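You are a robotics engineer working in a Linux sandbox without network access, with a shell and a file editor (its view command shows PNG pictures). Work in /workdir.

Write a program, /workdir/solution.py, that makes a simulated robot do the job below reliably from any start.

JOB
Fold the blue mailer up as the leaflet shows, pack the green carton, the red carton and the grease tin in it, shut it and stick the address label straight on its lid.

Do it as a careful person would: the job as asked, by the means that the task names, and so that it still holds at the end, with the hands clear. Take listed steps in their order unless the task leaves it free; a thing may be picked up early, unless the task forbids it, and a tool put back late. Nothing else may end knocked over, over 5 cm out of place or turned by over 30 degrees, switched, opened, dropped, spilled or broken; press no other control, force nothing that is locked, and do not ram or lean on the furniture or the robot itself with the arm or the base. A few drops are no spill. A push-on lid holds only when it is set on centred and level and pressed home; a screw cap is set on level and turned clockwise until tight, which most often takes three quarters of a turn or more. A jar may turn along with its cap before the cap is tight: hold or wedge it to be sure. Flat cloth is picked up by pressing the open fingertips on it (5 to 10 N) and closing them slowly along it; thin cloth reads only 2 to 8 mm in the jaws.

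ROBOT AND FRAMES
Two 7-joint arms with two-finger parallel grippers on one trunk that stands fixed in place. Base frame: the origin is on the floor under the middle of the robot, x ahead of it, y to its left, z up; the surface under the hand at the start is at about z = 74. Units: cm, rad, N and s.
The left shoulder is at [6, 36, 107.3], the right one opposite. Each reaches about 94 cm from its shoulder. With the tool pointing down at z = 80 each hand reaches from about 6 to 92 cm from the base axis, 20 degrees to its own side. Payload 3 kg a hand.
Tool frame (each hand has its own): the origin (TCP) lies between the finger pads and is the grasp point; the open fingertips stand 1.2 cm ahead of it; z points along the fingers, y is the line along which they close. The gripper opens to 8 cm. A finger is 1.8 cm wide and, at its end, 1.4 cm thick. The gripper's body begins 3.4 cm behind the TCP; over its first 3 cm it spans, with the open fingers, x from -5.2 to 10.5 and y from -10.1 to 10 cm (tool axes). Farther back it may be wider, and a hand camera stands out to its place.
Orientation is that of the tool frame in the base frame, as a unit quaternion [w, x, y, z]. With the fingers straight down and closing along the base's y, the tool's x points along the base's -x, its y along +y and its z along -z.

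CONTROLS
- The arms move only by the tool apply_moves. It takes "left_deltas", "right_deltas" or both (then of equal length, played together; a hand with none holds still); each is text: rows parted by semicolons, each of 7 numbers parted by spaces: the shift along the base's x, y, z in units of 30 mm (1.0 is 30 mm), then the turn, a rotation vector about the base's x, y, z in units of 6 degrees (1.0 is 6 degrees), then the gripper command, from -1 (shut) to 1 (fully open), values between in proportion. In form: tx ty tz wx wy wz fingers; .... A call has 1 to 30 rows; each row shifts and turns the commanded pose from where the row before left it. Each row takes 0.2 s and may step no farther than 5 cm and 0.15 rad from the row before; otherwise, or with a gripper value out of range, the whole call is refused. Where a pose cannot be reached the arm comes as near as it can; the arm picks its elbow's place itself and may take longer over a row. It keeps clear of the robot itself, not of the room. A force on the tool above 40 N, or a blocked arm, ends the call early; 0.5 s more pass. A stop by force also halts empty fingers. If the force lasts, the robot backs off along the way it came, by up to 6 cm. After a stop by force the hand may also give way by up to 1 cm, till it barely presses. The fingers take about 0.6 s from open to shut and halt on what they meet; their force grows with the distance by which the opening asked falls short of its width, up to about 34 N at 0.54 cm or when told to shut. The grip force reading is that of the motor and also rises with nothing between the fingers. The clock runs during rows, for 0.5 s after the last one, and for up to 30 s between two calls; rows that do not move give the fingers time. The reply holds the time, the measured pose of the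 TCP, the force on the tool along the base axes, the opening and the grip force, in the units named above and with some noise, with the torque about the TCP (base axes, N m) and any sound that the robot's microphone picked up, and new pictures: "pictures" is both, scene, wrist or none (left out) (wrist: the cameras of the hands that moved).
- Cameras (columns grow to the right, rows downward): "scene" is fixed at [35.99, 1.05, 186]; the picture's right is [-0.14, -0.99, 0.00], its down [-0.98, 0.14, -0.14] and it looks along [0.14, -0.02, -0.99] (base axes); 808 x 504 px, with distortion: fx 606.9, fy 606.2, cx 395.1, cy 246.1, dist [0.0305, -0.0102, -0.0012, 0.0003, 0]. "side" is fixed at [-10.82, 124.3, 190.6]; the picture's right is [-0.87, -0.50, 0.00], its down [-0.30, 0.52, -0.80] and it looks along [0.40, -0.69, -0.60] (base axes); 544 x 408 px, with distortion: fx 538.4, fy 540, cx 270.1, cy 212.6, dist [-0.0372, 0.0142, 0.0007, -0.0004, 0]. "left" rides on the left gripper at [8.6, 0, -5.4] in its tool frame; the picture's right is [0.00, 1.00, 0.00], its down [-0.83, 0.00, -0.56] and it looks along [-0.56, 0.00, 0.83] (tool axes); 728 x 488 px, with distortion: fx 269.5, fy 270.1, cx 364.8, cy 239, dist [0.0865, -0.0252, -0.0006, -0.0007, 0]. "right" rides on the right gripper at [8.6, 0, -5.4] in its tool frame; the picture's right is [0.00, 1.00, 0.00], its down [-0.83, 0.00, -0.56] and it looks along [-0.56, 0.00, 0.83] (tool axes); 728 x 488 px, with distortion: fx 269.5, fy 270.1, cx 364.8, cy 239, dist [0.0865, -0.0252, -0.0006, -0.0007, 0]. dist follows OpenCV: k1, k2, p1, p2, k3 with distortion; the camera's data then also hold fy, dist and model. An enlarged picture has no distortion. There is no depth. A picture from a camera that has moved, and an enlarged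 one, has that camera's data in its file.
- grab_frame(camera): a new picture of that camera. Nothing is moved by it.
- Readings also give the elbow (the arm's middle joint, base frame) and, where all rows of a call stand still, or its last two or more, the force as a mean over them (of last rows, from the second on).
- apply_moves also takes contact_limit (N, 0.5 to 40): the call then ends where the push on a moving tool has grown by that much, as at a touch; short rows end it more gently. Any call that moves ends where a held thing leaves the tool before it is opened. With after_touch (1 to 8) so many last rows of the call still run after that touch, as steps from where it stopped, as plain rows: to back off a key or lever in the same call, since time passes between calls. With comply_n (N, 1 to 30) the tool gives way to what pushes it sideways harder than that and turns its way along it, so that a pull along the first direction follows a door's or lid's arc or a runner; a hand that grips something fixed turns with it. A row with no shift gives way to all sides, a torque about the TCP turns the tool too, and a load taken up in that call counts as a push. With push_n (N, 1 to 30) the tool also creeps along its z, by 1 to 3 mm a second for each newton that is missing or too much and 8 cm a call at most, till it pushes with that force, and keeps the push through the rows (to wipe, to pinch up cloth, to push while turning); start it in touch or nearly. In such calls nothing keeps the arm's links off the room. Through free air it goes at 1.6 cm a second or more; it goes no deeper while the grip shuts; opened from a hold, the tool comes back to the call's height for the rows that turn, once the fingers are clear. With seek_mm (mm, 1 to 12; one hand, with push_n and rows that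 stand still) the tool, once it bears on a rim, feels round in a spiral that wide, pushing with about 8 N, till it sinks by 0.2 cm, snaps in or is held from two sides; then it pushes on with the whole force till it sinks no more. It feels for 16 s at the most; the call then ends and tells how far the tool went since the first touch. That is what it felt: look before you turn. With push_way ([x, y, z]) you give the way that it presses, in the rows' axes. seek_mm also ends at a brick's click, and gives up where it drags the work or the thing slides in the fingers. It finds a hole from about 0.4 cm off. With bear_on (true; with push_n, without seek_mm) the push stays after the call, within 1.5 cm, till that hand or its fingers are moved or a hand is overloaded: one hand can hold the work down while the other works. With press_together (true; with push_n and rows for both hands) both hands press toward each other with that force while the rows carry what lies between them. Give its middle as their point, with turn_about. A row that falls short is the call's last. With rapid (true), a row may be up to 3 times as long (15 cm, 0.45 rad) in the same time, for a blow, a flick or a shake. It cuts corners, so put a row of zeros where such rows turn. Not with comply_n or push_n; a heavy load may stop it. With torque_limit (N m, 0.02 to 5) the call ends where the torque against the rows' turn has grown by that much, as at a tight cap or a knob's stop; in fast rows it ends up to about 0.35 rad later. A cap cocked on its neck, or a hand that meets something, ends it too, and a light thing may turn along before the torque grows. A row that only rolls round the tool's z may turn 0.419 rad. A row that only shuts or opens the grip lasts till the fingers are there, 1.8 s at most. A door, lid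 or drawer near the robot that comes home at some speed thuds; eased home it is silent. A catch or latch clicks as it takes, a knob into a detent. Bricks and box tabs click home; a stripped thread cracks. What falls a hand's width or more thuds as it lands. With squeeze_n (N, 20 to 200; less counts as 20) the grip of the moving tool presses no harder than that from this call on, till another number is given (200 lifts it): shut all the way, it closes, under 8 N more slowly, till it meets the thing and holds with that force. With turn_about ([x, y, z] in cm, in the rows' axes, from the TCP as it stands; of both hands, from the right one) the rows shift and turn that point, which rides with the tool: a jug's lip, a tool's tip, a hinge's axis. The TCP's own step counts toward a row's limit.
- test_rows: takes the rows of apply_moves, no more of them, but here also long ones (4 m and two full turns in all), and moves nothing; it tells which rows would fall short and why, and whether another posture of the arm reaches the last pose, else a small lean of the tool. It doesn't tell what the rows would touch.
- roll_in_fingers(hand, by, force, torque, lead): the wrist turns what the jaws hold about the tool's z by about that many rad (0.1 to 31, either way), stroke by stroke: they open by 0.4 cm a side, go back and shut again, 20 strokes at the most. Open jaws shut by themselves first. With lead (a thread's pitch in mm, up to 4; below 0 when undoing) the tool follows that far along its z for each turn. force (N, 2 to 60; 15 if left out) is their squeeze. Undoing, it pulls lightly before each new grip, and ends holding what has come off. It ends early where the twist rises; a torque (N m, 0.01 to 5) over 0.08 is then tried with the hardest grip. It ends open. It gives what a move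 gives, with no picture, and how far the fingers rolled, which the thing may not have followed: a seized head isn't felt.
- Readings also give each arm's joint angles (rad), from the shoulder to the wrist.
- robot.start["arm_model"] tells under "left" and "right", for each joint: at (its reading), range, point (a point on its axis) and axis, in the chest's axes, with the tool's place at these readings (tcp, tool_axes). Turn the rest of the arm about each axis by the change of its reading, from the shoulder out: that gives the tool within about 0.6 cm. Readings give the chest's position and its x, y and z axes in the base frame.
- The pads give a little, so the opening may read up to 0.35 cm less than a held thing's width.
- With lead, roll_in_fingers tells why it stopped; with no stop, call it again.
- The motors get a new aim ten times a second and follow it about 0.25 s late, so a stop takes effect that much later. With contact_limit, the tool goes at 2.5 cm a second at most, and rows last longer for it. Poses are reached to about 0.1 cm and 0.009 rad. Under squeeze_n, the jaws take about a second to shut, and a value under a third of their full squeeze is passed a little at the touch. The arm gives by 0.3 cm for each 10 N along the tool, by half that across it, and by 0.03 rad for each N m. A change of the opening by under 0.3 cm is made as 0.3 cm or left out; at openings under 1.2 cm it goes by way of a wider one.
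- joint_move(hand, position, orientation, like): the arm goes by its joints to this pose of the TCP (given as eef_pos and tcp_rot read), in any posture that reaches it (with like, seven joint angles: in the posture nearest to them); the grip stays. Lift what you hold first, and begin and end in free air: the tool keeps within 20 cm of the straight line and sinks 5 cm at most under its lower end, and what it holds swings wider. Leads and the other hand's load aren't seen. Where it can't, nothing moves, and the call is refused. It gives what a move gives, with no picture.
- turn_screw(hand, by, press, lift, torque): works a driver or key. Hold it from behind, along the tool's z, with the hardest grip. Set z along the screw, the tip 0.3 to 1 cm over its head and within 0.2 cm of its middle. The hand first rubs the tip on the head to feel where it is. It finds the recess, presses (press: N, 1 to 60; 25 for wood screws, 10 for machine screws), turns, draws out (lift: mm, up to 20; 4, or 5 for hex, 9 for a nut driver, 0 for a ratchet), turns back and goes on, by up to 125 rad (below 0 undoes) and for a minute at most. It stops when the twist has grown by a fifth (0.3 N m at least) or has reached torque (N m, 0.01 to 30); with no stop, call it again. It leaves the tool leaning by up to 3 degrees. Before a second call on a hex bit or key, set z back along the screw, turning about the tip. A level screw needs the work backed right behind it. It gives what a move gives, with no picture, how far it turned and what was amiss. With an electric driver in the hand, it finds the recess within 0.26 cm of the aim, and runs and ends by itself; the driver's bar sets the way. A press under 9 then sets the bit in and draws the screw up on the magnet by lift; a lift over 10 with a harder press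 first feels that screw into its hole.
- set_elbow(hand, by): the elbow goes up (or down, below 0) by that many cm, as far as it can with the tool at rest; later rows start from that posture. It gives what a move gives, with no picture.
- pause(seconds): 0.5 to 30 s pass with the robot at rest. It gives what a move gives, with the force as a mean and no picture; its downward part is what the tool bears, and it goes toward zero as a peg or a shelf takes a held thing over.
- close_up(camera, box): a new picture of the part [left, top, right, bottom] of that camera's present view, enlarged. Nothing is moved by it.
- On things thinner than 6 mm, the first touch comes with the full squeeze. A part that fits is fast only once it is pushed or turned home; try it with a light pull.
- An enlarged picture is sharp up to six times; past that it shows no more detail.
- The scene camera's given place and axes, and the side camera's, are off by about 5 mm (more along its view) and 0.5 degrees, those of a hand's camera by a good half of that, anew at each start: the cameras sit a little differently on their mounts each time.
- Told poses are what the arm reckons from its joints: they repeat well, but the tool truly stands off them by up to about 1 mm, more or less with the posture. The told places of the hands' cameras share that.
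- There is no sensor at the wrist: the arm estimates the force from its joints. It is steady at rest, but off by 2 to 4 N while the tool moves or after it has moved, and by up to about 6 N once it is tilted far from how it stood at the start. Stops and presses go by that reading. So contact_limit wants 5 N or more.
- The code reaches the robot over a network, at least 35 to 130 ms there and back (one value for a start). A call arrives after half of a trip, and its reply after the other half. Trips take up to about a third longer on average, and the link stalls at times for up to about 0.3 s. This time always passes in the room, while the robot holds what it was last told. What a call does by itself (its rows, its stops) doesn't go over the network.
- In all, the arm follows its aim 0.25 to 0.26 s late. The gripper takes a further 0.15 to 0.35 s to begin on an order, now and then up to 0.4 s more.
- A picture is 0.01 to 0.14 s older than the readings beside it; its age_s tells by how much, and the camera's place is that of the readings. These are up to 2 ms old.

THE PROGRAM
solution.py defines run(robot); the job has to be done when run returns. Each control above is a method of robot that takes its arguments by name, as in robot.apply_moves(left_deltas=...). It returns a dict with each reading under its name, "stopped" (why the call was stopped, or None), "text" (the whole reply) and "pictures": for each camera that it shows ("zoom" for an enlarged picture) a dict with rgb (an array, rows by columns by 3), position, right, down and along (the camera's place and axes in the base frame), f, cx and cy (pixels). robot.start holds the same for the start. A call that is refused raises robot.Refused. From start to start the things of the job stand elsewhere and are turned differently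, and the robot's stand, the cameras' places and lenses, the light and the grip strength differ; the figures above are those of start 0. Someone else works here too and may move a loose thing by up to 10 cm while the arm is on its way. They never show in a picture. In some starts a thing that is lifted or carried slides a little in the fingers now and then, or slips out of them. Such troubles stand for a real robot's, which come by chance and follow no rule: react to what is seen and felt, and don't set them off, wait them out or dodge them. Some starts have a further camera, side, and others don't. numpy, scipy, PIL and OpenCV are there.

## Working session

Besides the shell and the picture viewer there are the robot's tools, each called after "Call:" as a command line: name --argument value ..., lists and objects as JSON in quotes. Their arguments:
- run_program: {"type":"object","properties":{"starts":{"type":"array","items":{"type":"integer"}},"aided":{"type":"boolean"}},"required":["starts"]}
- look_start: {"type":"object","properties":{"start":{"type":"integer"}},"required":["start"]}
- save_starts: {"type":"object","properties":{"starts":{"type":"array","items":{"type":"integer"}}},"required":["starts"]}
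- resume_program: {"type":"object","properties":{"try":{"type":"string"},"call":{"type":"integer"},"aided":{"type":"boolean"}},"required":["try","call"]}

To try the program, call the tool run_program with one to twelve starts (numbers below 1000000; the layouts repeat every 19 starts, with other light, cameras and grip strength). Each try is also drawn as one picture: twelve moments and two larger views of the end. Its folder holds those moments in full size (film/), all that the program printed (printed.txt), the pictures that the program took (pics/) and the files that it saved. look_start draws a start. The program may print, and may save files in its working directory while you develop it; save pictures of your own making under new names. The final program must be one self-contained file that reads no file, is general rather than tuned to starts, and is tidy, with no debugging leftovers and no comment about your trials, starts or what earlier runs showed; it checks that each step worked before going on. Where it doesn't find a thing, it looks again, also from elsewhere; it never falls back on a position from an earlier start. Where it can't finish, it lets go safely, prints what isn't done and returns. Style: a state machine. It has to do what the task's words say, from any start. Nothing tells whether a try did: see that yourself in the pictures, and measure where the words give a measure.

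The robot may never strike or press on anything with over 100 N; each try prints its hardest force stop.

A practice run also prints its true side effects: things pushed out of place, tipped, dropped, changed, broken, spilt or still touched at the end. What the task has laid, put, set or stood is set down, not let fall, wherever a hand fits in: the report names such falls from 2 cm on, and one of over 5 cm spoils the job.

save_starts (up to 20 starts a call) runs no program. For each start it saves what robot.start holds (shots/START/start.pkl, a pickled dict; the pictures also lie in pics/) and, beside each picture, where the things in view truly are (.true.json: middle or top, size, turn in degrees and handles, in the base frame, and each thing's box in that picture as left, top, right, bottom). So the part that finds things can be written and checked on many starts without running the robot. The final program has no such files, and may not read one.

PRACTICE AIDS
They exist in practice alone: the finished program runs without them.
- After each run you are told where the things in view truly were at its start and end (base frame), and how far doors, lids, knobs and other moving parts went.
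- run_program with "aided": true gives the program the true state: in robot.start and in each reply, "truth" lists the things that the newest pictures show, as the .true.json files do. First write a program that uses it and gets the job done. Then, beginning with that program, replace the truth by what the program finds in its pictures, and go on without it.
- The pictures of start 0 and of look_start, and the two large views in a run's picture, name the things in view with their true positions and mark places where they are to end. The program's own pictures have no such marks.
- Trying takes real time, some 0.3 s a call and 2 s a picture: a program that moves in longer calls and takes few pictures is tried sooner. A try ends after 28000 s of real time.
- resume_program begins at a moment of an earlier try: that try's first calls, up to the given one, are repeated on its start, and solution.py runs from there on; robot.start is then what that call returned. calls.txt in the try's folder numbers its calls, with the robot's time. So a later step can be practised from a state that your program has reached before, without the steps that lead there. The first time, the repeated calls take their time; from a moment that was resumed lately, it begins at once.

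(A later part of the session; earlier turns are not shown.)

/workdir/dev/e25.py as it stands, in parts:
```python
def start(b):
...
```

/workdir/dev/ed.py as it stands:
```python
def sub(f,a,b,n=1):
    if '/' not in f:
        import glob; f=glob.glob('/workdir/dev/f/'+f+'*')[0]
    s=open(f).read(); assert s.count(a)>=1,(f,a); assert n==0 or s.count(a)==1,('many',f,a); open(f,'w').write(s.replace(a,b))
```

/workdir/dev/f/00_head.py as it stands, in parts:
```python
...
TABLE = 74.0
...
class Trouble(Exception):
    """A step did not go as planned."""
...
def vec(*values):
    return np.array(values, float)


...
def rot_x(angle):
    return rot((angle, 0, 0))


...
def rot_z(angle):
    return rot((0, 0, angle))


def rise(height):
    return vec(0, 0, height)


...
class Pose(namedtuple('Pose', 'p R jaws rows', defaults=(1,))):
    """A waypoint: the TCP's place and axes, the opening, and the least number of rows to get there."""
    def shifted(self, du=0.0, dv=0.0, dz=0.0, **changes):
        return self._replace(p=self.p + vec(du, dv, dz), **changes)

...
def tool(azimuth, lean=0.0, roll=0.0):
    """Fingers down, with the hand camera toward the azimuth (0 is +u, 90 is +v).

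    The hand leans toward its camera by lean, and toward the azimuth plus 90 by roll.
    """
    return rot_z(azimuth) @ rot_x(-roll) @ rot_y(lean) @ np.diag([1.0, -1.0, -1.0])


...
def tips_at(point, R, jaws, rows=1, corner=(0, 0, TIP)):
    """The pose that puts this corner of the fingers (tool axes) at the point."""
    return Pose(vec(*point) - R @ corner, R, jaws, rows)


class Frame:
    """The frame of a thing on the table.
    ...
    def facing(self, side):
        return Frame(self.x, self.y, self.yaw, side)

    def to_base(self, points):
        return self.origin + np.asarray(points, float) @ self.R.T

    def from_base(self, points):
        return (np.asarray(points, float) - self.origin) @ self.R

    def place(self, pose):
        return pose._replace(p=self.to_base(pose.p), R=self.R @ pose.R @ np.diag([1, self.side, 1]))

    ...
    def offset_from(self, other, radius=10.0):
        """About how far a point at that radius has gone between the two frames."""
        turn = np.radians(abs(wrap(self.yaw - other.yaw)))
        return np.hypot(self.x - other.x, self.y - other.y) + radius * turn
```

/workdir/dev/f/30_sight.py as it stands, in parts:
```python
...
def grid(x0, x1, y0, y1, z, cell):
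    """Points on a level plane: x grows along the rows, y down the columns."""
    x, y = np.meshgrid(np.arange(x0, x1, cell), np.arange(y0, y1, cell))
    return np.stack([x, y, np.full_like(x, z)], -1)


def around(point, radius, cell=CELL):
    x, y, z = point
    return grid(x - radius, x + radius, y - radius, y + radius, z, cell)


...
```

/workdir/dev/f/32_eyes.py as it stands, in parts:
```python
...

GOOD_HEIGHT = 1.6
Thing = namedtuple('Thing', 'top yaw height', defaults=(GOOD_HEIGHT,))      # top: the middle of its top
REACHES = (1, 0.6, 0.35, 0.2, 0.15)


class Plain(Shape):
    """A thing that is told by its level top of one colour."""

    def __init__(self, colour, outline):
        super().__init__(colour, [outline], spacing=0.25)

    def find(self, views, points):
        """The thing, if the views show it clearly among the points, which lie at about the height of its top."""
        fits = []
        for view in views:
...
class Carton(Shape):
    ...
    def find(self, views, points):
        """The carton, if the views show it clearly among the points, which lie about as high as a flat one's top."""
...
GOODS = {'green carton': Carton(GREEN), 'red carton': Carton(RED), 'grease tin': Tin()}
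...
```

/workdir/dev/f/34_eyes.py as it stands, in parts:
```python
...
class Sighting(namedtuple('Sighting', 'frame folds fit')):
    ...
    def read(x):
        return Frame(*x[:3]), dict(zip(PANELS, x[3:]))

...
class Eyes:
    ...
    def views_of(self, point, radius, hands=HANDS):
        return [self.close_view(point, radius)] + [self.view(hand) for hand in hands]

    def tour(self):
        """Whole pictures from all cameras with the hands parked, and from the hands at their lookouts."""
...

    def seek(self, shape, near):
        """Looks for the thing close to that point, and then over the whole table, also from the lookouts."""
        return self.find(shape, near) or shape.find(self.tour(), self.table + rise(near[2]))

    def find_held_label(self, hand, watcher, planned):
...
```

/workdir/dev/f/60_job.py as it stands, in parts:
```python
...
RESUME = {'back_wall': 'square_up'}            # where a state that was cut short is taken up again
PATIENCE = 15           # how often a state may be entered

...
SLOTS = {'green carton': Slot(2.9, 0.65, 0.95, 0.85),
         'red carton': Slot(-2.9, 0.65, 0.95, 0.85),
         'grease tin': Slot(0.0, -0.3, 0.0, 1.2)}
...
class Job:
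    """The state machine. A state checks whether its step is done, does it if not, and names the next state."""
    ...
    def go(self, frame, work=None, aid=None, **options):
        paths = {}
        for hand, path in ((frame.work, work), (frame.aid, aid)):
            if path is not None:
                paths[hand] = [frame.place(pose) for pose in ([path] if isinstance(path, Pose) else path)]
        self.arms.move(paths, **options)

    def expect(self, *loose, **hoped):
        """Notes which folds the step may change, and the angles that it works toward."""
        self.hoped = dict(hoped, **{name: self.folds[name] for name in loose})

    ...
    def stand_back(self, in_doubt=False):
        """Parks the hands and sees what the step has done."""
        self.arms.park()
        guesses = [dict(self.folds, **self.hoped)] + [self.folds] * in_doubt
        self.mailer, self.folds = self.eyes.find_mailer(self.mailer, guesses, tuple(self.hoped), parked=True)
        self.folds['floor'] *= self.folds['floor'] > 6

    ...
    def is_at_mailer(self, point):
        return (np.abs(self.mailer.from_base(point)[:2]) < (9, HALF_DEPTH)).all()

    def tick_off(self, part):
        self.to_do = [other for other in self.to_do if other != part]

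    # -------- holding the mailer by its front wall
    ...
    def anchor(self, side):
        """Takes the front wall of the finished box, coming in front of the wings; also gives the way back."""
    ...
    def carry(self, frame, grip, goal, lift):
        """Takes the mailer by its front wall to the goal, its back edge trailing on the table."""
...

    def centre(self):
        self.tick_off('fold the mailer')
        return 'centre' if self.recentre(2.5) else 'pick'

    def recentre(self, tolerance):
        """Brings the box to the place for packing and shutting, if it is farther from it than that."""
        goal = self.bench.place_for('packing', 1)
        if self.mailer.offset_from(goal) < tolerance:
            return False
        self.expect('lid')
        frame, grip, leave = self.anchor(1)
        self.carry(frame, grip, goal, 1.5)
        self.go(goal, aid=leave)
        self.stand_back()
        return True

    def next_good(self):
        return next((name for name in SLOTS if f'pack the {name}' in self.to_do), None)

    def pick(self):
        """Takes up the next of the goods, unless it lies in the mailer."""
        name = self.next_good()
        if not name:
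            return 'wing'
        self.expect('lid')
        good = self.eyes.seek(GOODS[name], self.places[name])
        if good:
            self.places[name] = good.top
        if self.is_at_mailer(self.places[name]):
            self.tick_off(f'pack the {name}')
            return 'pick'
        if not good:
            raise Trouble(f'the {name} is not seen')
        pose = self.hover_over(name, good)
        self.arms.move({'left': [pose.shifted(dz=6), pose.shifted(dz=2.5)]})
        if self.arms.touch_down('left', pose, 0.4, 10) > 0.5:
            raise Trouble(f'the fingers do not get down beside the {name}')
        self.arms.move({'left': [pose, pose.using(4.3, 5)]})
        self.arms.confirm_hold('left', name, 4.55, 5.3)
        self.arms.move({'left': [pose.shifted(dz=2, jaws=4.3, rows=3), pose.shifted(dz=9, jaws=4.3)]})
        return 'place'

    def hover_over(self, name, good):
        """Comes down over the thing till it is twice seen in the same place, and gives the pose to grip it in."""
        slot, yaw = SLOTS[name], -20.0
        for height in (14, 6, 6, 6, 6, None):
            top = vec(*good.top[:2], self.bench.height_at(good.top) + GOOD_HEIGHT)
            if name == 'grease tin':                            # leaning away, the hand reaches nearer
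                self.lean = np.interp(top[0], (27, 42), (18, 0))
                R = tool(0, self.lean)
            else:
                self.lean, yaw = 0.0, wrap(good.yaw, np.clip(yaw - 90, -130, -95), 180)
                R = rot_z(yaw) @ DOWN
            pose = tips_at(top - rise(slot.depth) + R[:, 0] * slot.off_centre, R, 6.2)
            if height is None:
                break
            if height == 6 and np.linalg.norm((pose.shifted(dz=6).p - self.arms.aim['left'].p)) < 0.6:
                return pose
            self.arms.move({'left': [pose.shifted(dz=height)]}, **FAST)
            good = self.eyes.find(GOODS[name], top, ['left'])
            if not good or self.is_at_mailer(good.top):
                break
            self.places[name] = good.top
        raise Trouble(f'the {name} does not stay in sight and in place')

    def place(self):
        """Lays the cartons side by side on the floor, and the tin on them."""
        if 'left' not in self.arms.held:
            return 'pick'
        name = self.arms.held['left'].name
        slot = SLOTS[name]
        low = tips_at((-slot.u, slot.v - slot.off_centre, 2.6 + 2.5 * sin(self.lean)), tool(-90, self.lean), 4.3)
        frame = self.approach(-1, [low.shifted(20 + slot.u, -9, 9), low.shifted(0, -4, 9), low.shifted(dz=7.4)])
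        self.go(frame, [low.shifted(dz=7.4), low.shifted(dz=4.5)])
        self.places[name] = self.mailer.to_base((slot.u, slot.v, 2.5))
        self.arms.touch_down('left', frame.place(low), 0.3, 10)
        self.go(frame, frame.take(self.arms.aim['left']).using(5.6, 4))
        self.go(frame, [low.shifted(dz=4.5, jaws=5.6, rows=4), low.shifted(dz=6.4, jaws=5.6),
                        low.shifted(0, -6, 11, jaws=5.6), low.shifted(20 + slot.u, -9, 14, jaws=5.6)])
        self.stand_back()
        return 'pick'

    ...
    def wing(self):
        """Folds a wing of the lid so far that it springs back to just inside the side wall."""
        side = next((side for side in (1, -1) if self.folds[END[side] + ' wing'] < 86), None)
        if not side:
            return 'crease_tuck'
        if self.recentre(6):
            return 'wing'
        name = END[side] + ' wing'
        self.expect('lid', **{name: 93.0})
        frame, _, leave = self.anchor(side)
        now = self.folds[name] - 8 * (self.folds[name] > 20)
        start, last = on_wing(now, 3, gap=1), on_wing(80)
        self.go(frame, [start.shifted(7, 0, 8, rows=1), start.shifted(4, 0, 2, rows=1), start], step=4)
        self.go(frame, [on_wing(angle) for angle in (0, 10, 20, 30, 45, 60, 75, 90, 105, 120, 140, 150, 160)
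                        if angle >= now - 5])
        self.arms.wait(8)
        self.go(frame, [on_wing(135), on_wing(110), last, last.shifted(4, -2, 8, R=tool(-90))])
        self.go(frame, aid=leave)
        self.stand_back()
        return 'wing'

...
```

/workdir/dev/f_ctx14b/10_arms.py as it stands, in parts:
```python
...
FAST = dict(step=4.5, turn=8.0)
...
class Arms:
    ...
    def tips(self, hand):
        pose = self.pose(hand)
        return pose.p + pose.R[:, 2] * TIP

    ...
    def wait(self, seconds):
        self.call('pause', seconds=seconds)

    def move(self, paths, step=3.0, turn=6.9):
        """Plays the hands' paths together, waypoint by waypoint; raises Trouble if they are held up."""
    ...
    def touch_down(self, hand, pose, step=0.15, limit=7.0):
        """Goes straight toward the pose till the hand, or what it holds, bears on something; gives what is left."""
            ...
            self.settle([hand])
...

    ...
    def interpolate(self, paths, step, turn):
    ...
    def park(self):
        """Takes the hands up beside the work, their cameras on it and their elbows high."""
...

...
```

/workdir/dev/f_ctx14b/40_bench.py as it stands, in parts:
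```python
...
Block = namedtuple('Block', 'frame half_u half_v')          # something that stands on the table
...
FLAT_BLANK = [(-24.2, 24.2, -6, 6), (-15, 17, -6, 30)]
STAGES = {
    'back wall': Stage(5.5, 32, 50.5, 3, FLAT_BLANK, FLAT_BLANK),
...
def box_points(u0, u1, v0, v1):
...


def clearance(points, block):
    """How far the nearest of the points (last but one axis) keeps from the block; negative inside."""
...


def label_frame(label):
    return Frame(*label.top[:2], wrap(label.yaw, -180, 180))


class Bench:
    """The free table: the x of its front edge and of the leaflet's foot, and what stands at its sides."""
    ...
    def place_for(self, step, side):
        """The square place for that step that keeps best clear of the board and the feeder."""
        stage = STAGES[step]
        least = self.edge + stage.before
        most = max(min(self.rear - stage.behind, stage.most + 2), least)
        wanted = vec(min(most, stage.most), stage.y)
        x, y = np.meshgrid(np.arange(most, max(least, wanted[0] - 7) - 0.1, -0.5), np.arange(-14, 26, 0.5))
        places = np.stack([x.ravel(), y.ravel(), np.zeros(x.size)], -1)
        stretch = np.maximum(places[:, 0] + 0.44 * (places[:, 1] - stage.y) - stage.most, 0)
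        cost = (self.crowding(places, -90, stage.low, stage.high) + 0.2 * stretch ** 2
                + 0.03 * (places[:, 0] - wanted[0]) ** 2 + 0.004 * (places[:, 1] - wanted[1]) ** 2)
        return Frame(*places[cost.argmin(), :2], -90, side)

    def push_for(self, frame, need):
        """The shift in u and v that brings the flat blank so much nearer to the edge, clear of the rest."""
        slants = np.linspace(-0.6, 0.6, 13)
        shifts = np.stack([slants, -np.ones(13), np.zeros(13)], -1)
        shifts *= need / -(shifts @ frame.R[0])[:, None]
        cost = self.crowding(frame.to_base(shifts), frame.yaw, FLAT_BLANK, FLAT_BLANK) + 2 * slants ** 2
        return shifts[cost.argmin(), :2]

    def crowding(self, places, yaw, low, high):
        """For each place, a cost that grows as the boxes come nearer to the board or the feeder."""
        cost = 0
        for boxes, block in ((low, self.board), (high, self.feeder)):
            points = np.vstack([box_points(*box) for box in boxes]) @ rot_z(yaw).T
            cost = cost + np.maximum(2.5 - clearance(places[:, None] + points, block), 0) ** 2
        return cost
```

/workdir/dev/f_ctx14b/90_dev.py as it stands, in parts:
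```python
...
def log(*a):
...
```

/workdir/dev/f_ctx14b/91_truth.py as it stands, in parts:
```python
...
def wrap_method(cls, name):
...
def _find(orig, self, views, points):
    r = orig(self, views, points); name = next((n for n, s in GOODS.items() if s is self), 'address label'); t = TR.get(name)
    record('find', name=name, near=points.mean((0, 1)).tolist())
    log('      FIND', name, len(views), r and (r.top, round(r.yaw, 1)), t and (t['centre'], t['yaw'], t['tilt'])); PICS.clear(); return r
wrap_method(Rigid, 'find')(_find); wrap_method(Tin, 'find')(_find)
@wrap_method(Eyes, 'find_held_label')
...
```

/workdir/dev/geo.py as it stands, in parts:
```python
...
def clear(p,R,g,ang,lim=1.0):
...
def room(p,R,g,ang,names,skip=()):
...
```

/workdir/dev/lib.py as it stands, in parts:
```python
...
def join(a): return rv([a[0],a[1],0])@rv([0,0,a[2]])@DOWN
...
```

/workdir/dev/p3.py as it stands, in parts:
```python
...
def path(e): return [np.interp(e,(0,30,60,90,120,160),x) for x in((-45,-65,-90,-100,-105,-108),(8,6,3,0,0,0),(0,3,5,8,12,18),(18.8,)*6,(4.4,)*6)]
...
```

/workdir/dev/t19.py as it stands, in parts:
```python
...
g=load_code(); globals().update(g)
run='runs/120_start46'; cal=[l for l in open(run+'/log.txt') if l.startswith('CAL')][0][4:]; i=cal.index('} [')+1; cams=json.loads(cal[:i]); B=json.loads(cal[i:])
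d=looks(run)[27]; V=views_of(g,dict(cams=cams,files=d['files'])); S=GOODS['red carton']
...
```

```bash
cd /workdir; python3 - <<'E'
import sys; sys.path.insert(0,'/workdir/dev')
from ed import sub
sub('32','''GOOD_HEIGHT = 1.6
Thing = namedtuple('Thing', 'top yaw height', defaults=(GOOD_HEIGHT,))      # top: the middle of its top
REACHES = (1, 0.6, 0.35, 0.2, 0.15)
''','''GOOD_HEIGHT = 1.6
REACHES = (1, 0.6, 0.35, 0.2, 0.15)


class Thing(namedtuple('Thing', 'top yaw height', defaults=(GOOD_HEIGHT,))):
    """The middle of its top, the way along that top, and its own height."""

    def stands(self):
        return self.height > 2 * GOOD_HEIGHT

    def spot(self):
        """Where its top would be if it lay flat."""
        return self.top - rise(self.height - GOOD_HEIGHT)
''')
sub('34','''    def seek(self, shape, near):
        """Looks for the thing close to that point, and then over the whole table, also from the lookouts."""
        return self.find(shape, near) or shape.find(self.tour(), self.table + rise(near[2]))
''','''    def find_from_above(self, shape, near):
        hand = 'left' if near[1] > -12 else 'right'
        self.arms.move({hand: [Pose(vec(np.clip(near[0] + 4, 50, 66), near[1], 103), tool(0), None)]}, **FAST)
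        views = self.views_of(near, 14, [hand])
        self.arms.park()
        return shape.find(views, around(near, 16))

    def seek(self, shape, near):
        """Looks for the thing close to that point from the parks, then from above, then over the whole table."""
        return (self.find(shape, near) or self.find_from_above(shape, near)
                or shape.find(self.tour(), self.table + rise(near[2])))
''')
sub('40','''def label_frame(label):''','''def squeeze(places, yaw, boxes, block, room):
    """For each place of the mailer, a cost that grows as the boxes come nearer to the block than that room."""
    points = np.vstack([box_points(*box) for box in boxes]) @ rot_z(yaw).T
    return np.maximum(room - clearance(places[:, None] + points, block), 0) ** 2


def label_frame(label):''')
sub('40','''        x, y = np.meshgrid(np.arange(most, max(least, wanted[0] - 7) - 0.1, -0.5), np.arange(-14, 26, 0.5))
        places = np.stack([x.ravel(), y.ravel(), np.zeros(x.size)], -1)
''','''        places = grid(max(least, wanted[0] - 7), most + 0.1, -14, 26, 0, 0.5).reshape(-1, 3)
''')
sub('40','''    def push_for(self''','''    def room_for(self, frame, point):
        """The square place near that frame for the open box at which it leaves a hand room at the point."""
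        places = grid(self.edge + 8, min(self.rear - 10, 63), -15, 20, 0, 0.5).reshape(-1, 3)
        cost = (self.crowding(places, -90, OPEN_BOX[:1], OPEN_BOX[:1])
                + 0.3 * squeeze(places, -90, OPEN_BOX, Block(Frame(*point[:2], 0), 0, 0), HAND_ROOM + 2)
                + 0.01 * ((places[:, :2] - (frame.x, frame.y)) ** 2).sum(1))
        return Frame(*places[cost.argmin(), :2], -90)

    def push_for(self''')
sub('40','''        """For each place, a cost that grows as the boxes come nearer to the board or the feeder."""
        cost = 0
        for boxes, block in ((low, self.board), (high, self.feeder)):
            points = np.vstack([box_points(*box) for box in boxes]) @ rot_z(yaw).T
            cost = cost + np.maximum(2.5 - clearance(places[:, None] + points, block), 0) ** 2
        return cost
''','''        return squeeze(places, yaw, low, self.board, 2.5) + squeeze(places, yaw, high, self.feeder, 2.5)
''')
sub('40','''STAGES = {''','''OPEN_BOX = [(-10, 10, -6, 6), (-14.7, 14.7, 5, 6)]
HAND_ROOM = 11.0
STAGES = {''')
s=open('/workdir/dev/f/60_job.py').read()
a=s.index('    def centre(self):'); b=s.index('        pose = self.hover_over(name, good)')
s=s[:a]+'''    def centre(self):
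        self.tick_off('fold the mailer')
        return 'centre' if self.move_box(self.bench.place_for('packing', 1), 2.5) else 'pick'

    def move_box(self, goal, tolerance):
        """Carries the open box to the goal, if it is farther from it than that."""
        if self.mailer.offset_from(goal) < tolerance:
            return False
        self.expect('lid')
        frame, grip, leave = self.anchor(1)
        self.carry(frame, grip, goal, 1.5)
        self.go(goal, aid=leave)
        self.stand_back()
        return True

    def make_room(self, point):
        """Carries the box away from a point that is so close that a hand could not get down there."""
        u, v, _ = self.mailer.from_base(point)
        if not squeeze(np.zeros((1, 3)), 0, OPEN_BOX, Block(Frame(u, v, 0), 0, 0), HAND_ROOM):
            return False
        return self.move_box(self.bench.room_for(self.mailer, point), 2.5)

    def next_good(self):
        return next((name for name in SLOTS if f'pack the {name}' in self.to_do), None)

    def pick(self):
        """Takes up the next of the goods, unless it lies in the mailer."""
        name = self.next_good()
        if not name:
            return 'wing'
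        self.expect('lid')
        good = self.eyes.seek(GOODS[name], self.places[name])
        if good:
            self.places[name] = good.spot()
        inside = self.is_at_mailer(self.places[name])
        if not inside and self.make_room(self.places[name]):
            return 'pick'
        if good and good.stands() and self.topple(name, good, inside):
            return 'pick'
        if inside:
            self.tick_off(f'pack the {name}')
            return 'pick'
        if not good:
            raise Trouble(f'the {name} is not seen')
'''+s[b:]
open('/workdir/dev/f/60_job.py','w').write(s)
sub('60','''    def hover_over(self, name, good):''','''    def topple(self, name, good, inside):
        """Lays down a carton that has fallen on its edge, by a fingertip on its top; tells if it did stand."""
        def on_top(thing):
            return tips_at((*thing.top[:2], TABLE + thing.height - 0.3), tool(180, 15 * inside), 0)

        self.arms.move({'left': [on_top(good).shifted(-4, 0, 14)]}, **FAST)
        good = self.eyes.find(GOODS[name], good.spot(), ['left'])
        stood = bool(good and good.stands())
        if stood:
            way = rot_z(good.yaw)[:, 1]
            way *= np.sign(way @ (self.mailer.origin - good.top)) * (1 if inside else -1)
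            self.arms.move({'left': [on_top(good).shifted(dz=7), on_top(good).shifted(dz=2.2)]})
            stood = self.arms.touch_down('left', on_top(good), 0.1, 5) > 0.01
            end = self.arms.aim['left'].shifted(*(0.55 * good.height * way), rows=10)
            self.arms.move({'left': [end, end.shifted(dz=3), end.shifted(-4, 0, 14)]})
        self.stand_back()
        return stood

    def hover_over(self, name, good):''')
sub('60',"            if not good or self.is_at_mailer(good.top):\n                break\n            self.places[name] = good.top\n","            if not good or good.stands() or self.is_at_mailer(good.top):\n                break\n            self.places[name] = good.top\n")
sub('60','''        frame = self.approach(-1, [low.shifted(20 + slot.u, -9, 9), low.shifted(0, -4, 9), low.shifted(dz=7.4)])
        self.go(frame, [low.shifted(dz=7.4), low.shifted(dz=4.5)])
        self.places[name] = self.mailer.to_base((slot.u, slot.v, 2.5))
''','''        try:
            frame = self.approach(-1, [low.shifted(20 + slot.u, -9, 9), low.shifted(0, -4, 9), low.shifted(dz=7.4)])
            self.go(frame, [low.shifted(dz=7.4), low.shifted(dz=4.5)])
        finally:                                                # from here on it is sought under the hand
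            self.places[name] = vec(*self.arms.tips('left')[:2], TABLE + 2.2)
''')
sub('60',"        if self.recentre(6):","        if self.move_box(self.bench.place_for('packing', 1), 6):")
sub('60','''        self.to_do = [other for other in self.to_do if other != part]
''','''        if part in self.to_do:
            self.to_do.remove(part)
            self.visits.clear()
''')
sub('60',"PATIENCE = 15           # how often a state may be entered","PATIENCE = 15           # how often a state may be entered with no part of the job getting done")
sub('91',"wrap_method(Rigid, 'find')(_find);","wrap_method(Plain, 'find')(_find); wrap_method(Carton, 'find')(_find);")
sub('91',"r and (r.top, round(r.yaw, 1))","r and (r.top, round(float(r.yaw), 1), round(float(r.height), 1))")
E
cat > dev/f/93_drop.py <<'E'
import random
DROPS = Counter(); RNG = [None]
_approach = Job.approach
def approach(self, side, work=None, aid=None):
    hold = self.arms.held.get('left')
    if hold and hold.name in SLOTS and DROPS[hold.name] < 1:
        if not RNG[0]: RNG[0] = random.Random(int(self.arms.robot.start['right_eef_pos'][0] * 1000 + self.bench.edge * 77 + self.mailer.y * 1000))
        DROPS[hold.name] += 1; A = self.arms; F = self.mailer.facing(side)
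        rows = A.interpolate({'left': [F.place(p) for p in work]}, 4.5, 8.0)['left']
        d = [np.abs(self.mailer.from_base(p.p)[0]) for p in rows]; u = RNG[0].uniform(5, 21)
        k = next(i for i, v in enumerate(d) if v < u or i == len(d) - 1)
        a = rows[k - 1]; b = rows[k]; t = np.clip((d[k - 1] - u) / max(d[k - 1] - d[k], .01), 0, 1); end = b._replace(p=a.p + (b.p - a.p) * t)
        tilt = RNG[0].choice([0, 0, 25, 50]) * (hold.name != 'grease tin')
        end = end._replace(R=rot_x(-tilt) @ end.R).shifted(dz=tilt / 12)
        A.move({'left': rows[:k] + [end]}, **FAST)
        A.move({'left': [end.shifted(0, -.5, 0, jaws=7, rows=4)]}); A.wait(.5)
        log('DROPPED', hold.name, 'u=%.1f tilt=%d' % (u, tilt))
        raise Trouble('the %s has slipped (dev)' % hold.name)
    return _approach(self, side, work, aid)
Job.approach = approach
STOP = 'crease_tuck'
E
dev/mk.sh 90_dev.py 91_truth.py 93_drop.py; python3 - <<'E'
import sys; sys.path.insert(0,'/workdir/dev')
g={}
exec(''.join(open('/workdir/dev/f/'+f).read() for f in ('00_head.py','10_arms.py','20_card.py','30_sight.py','32_eyes.py','34_eyes.py','40_bench.py')),g); globals().update(g)
import glob,json
o={}; exec(''.join(open('/workdir/dev/f_ctx14b/'+f).read() for f in ('00_head.py','10_arms.py','20_card.py','30_sight.py','32_eyes.py','34_eyes.py','40_bench.py')),o)
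for run in sorted(glob.glob('/workdir/runs/120*')):
    cal=[l for l in open(run+'/log.txt') if l.startswith('CAL')][0][4:]; B=json.loads(cal[cal.index('} [')+1:])
    b=Bench(B[0],B[1],Frame(*B[2]),Thing(vec(*B[3]),B[4])); ob=o['Bench'](B[0],B[1],o['Frame'](*B[2]),o['Thing'](vec(*B[3]),B[4]))
    d=max(b.place_for(s,1).offset_from(ob.place_for(s,1)) for s in STAGES); F=b.place_for('packing',1); out=[]
    for uv in ((-12,-3),(-12,3),(-8,-8),(-17,-8),(-2,-8)):
        p=F.to_base((*uv,0)); G=b.room_for(F,p); u,v,_=G.from_base(p)
        out.append('%.0f,%.0f:%.1f'%(G.x-F.x,G.y-F.y,20-np.sqrt(squeeze(np.zeros((1,3)),0,OPEN_BOX,Block(Frame(u,v,0),0,0),20)[0])))
    print(run[-7:],'%.1f'%d,'%.1f %.1f'%(F.x,F.y),*out)
E
```

```text
start41 0.0 57.0 0.0 2,-10:12.5 6,-12:12.7 6,-12:12.4 1,-6:12.9 6,-14:10.3
start42 0.0 57.0 0.0 2,-10:12.5 6,-12:12.7 6,-12:12.4 1,-6:12.9 6,-15:10.6
start43 0.0 57.0 0.0 2,-10:12.5 6,-12:12.7 6,-12:12.4 1,-6:12.9 6,20:11.0
start46 0.0 57.0 0.0 2,-10:12.5 6,-11:11.5 6,-11:12.0 1,-6:12.9 6,20:11.0
start47 0.0 57.0 0.0 2,-10:12.5 6,-12:12.7 6,-12:12.4 1,-6:12.9 6,-15:10.6
start48 0.0 57.0 0.0 2,-10:12.5 6,-12:12.7 6,-12:12.4 1,-6:12.9 6,-15:10.6
start50 0.2 56.8 -3.0 2,-10:12.5 6,-12:12.3 6,-12:12.4 1,-6:12.9 6,-12:8.9
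start51 0.0 57.0 -0.5 2,-10:12.5 6,-12:12.7 6,-12:12.4 1,-6:12.9 6,-14:10.3
start52 0.0 57.0 0.0 2,-10:12.0 6,-10:11.2 6,-10:11.7 1,-6:12.9 6,20:11.0
start53 0.0 57.0 0.0 2,-10:12.5 6,-12:12.7 6,-12:12.4 1,-6:12.9 6,-15:10.6
start55 0.0 57.0 0.0 5,-10:12.3 6,-10:11.2 6,-10:11.7 1,-6:12.9 6,20:11.0
start56 0.0 57.0 -1.5 2,-10:12.5 6,-12:12.7 6,-12:12.4 1,-6:12.9 6,-14:9.7
```

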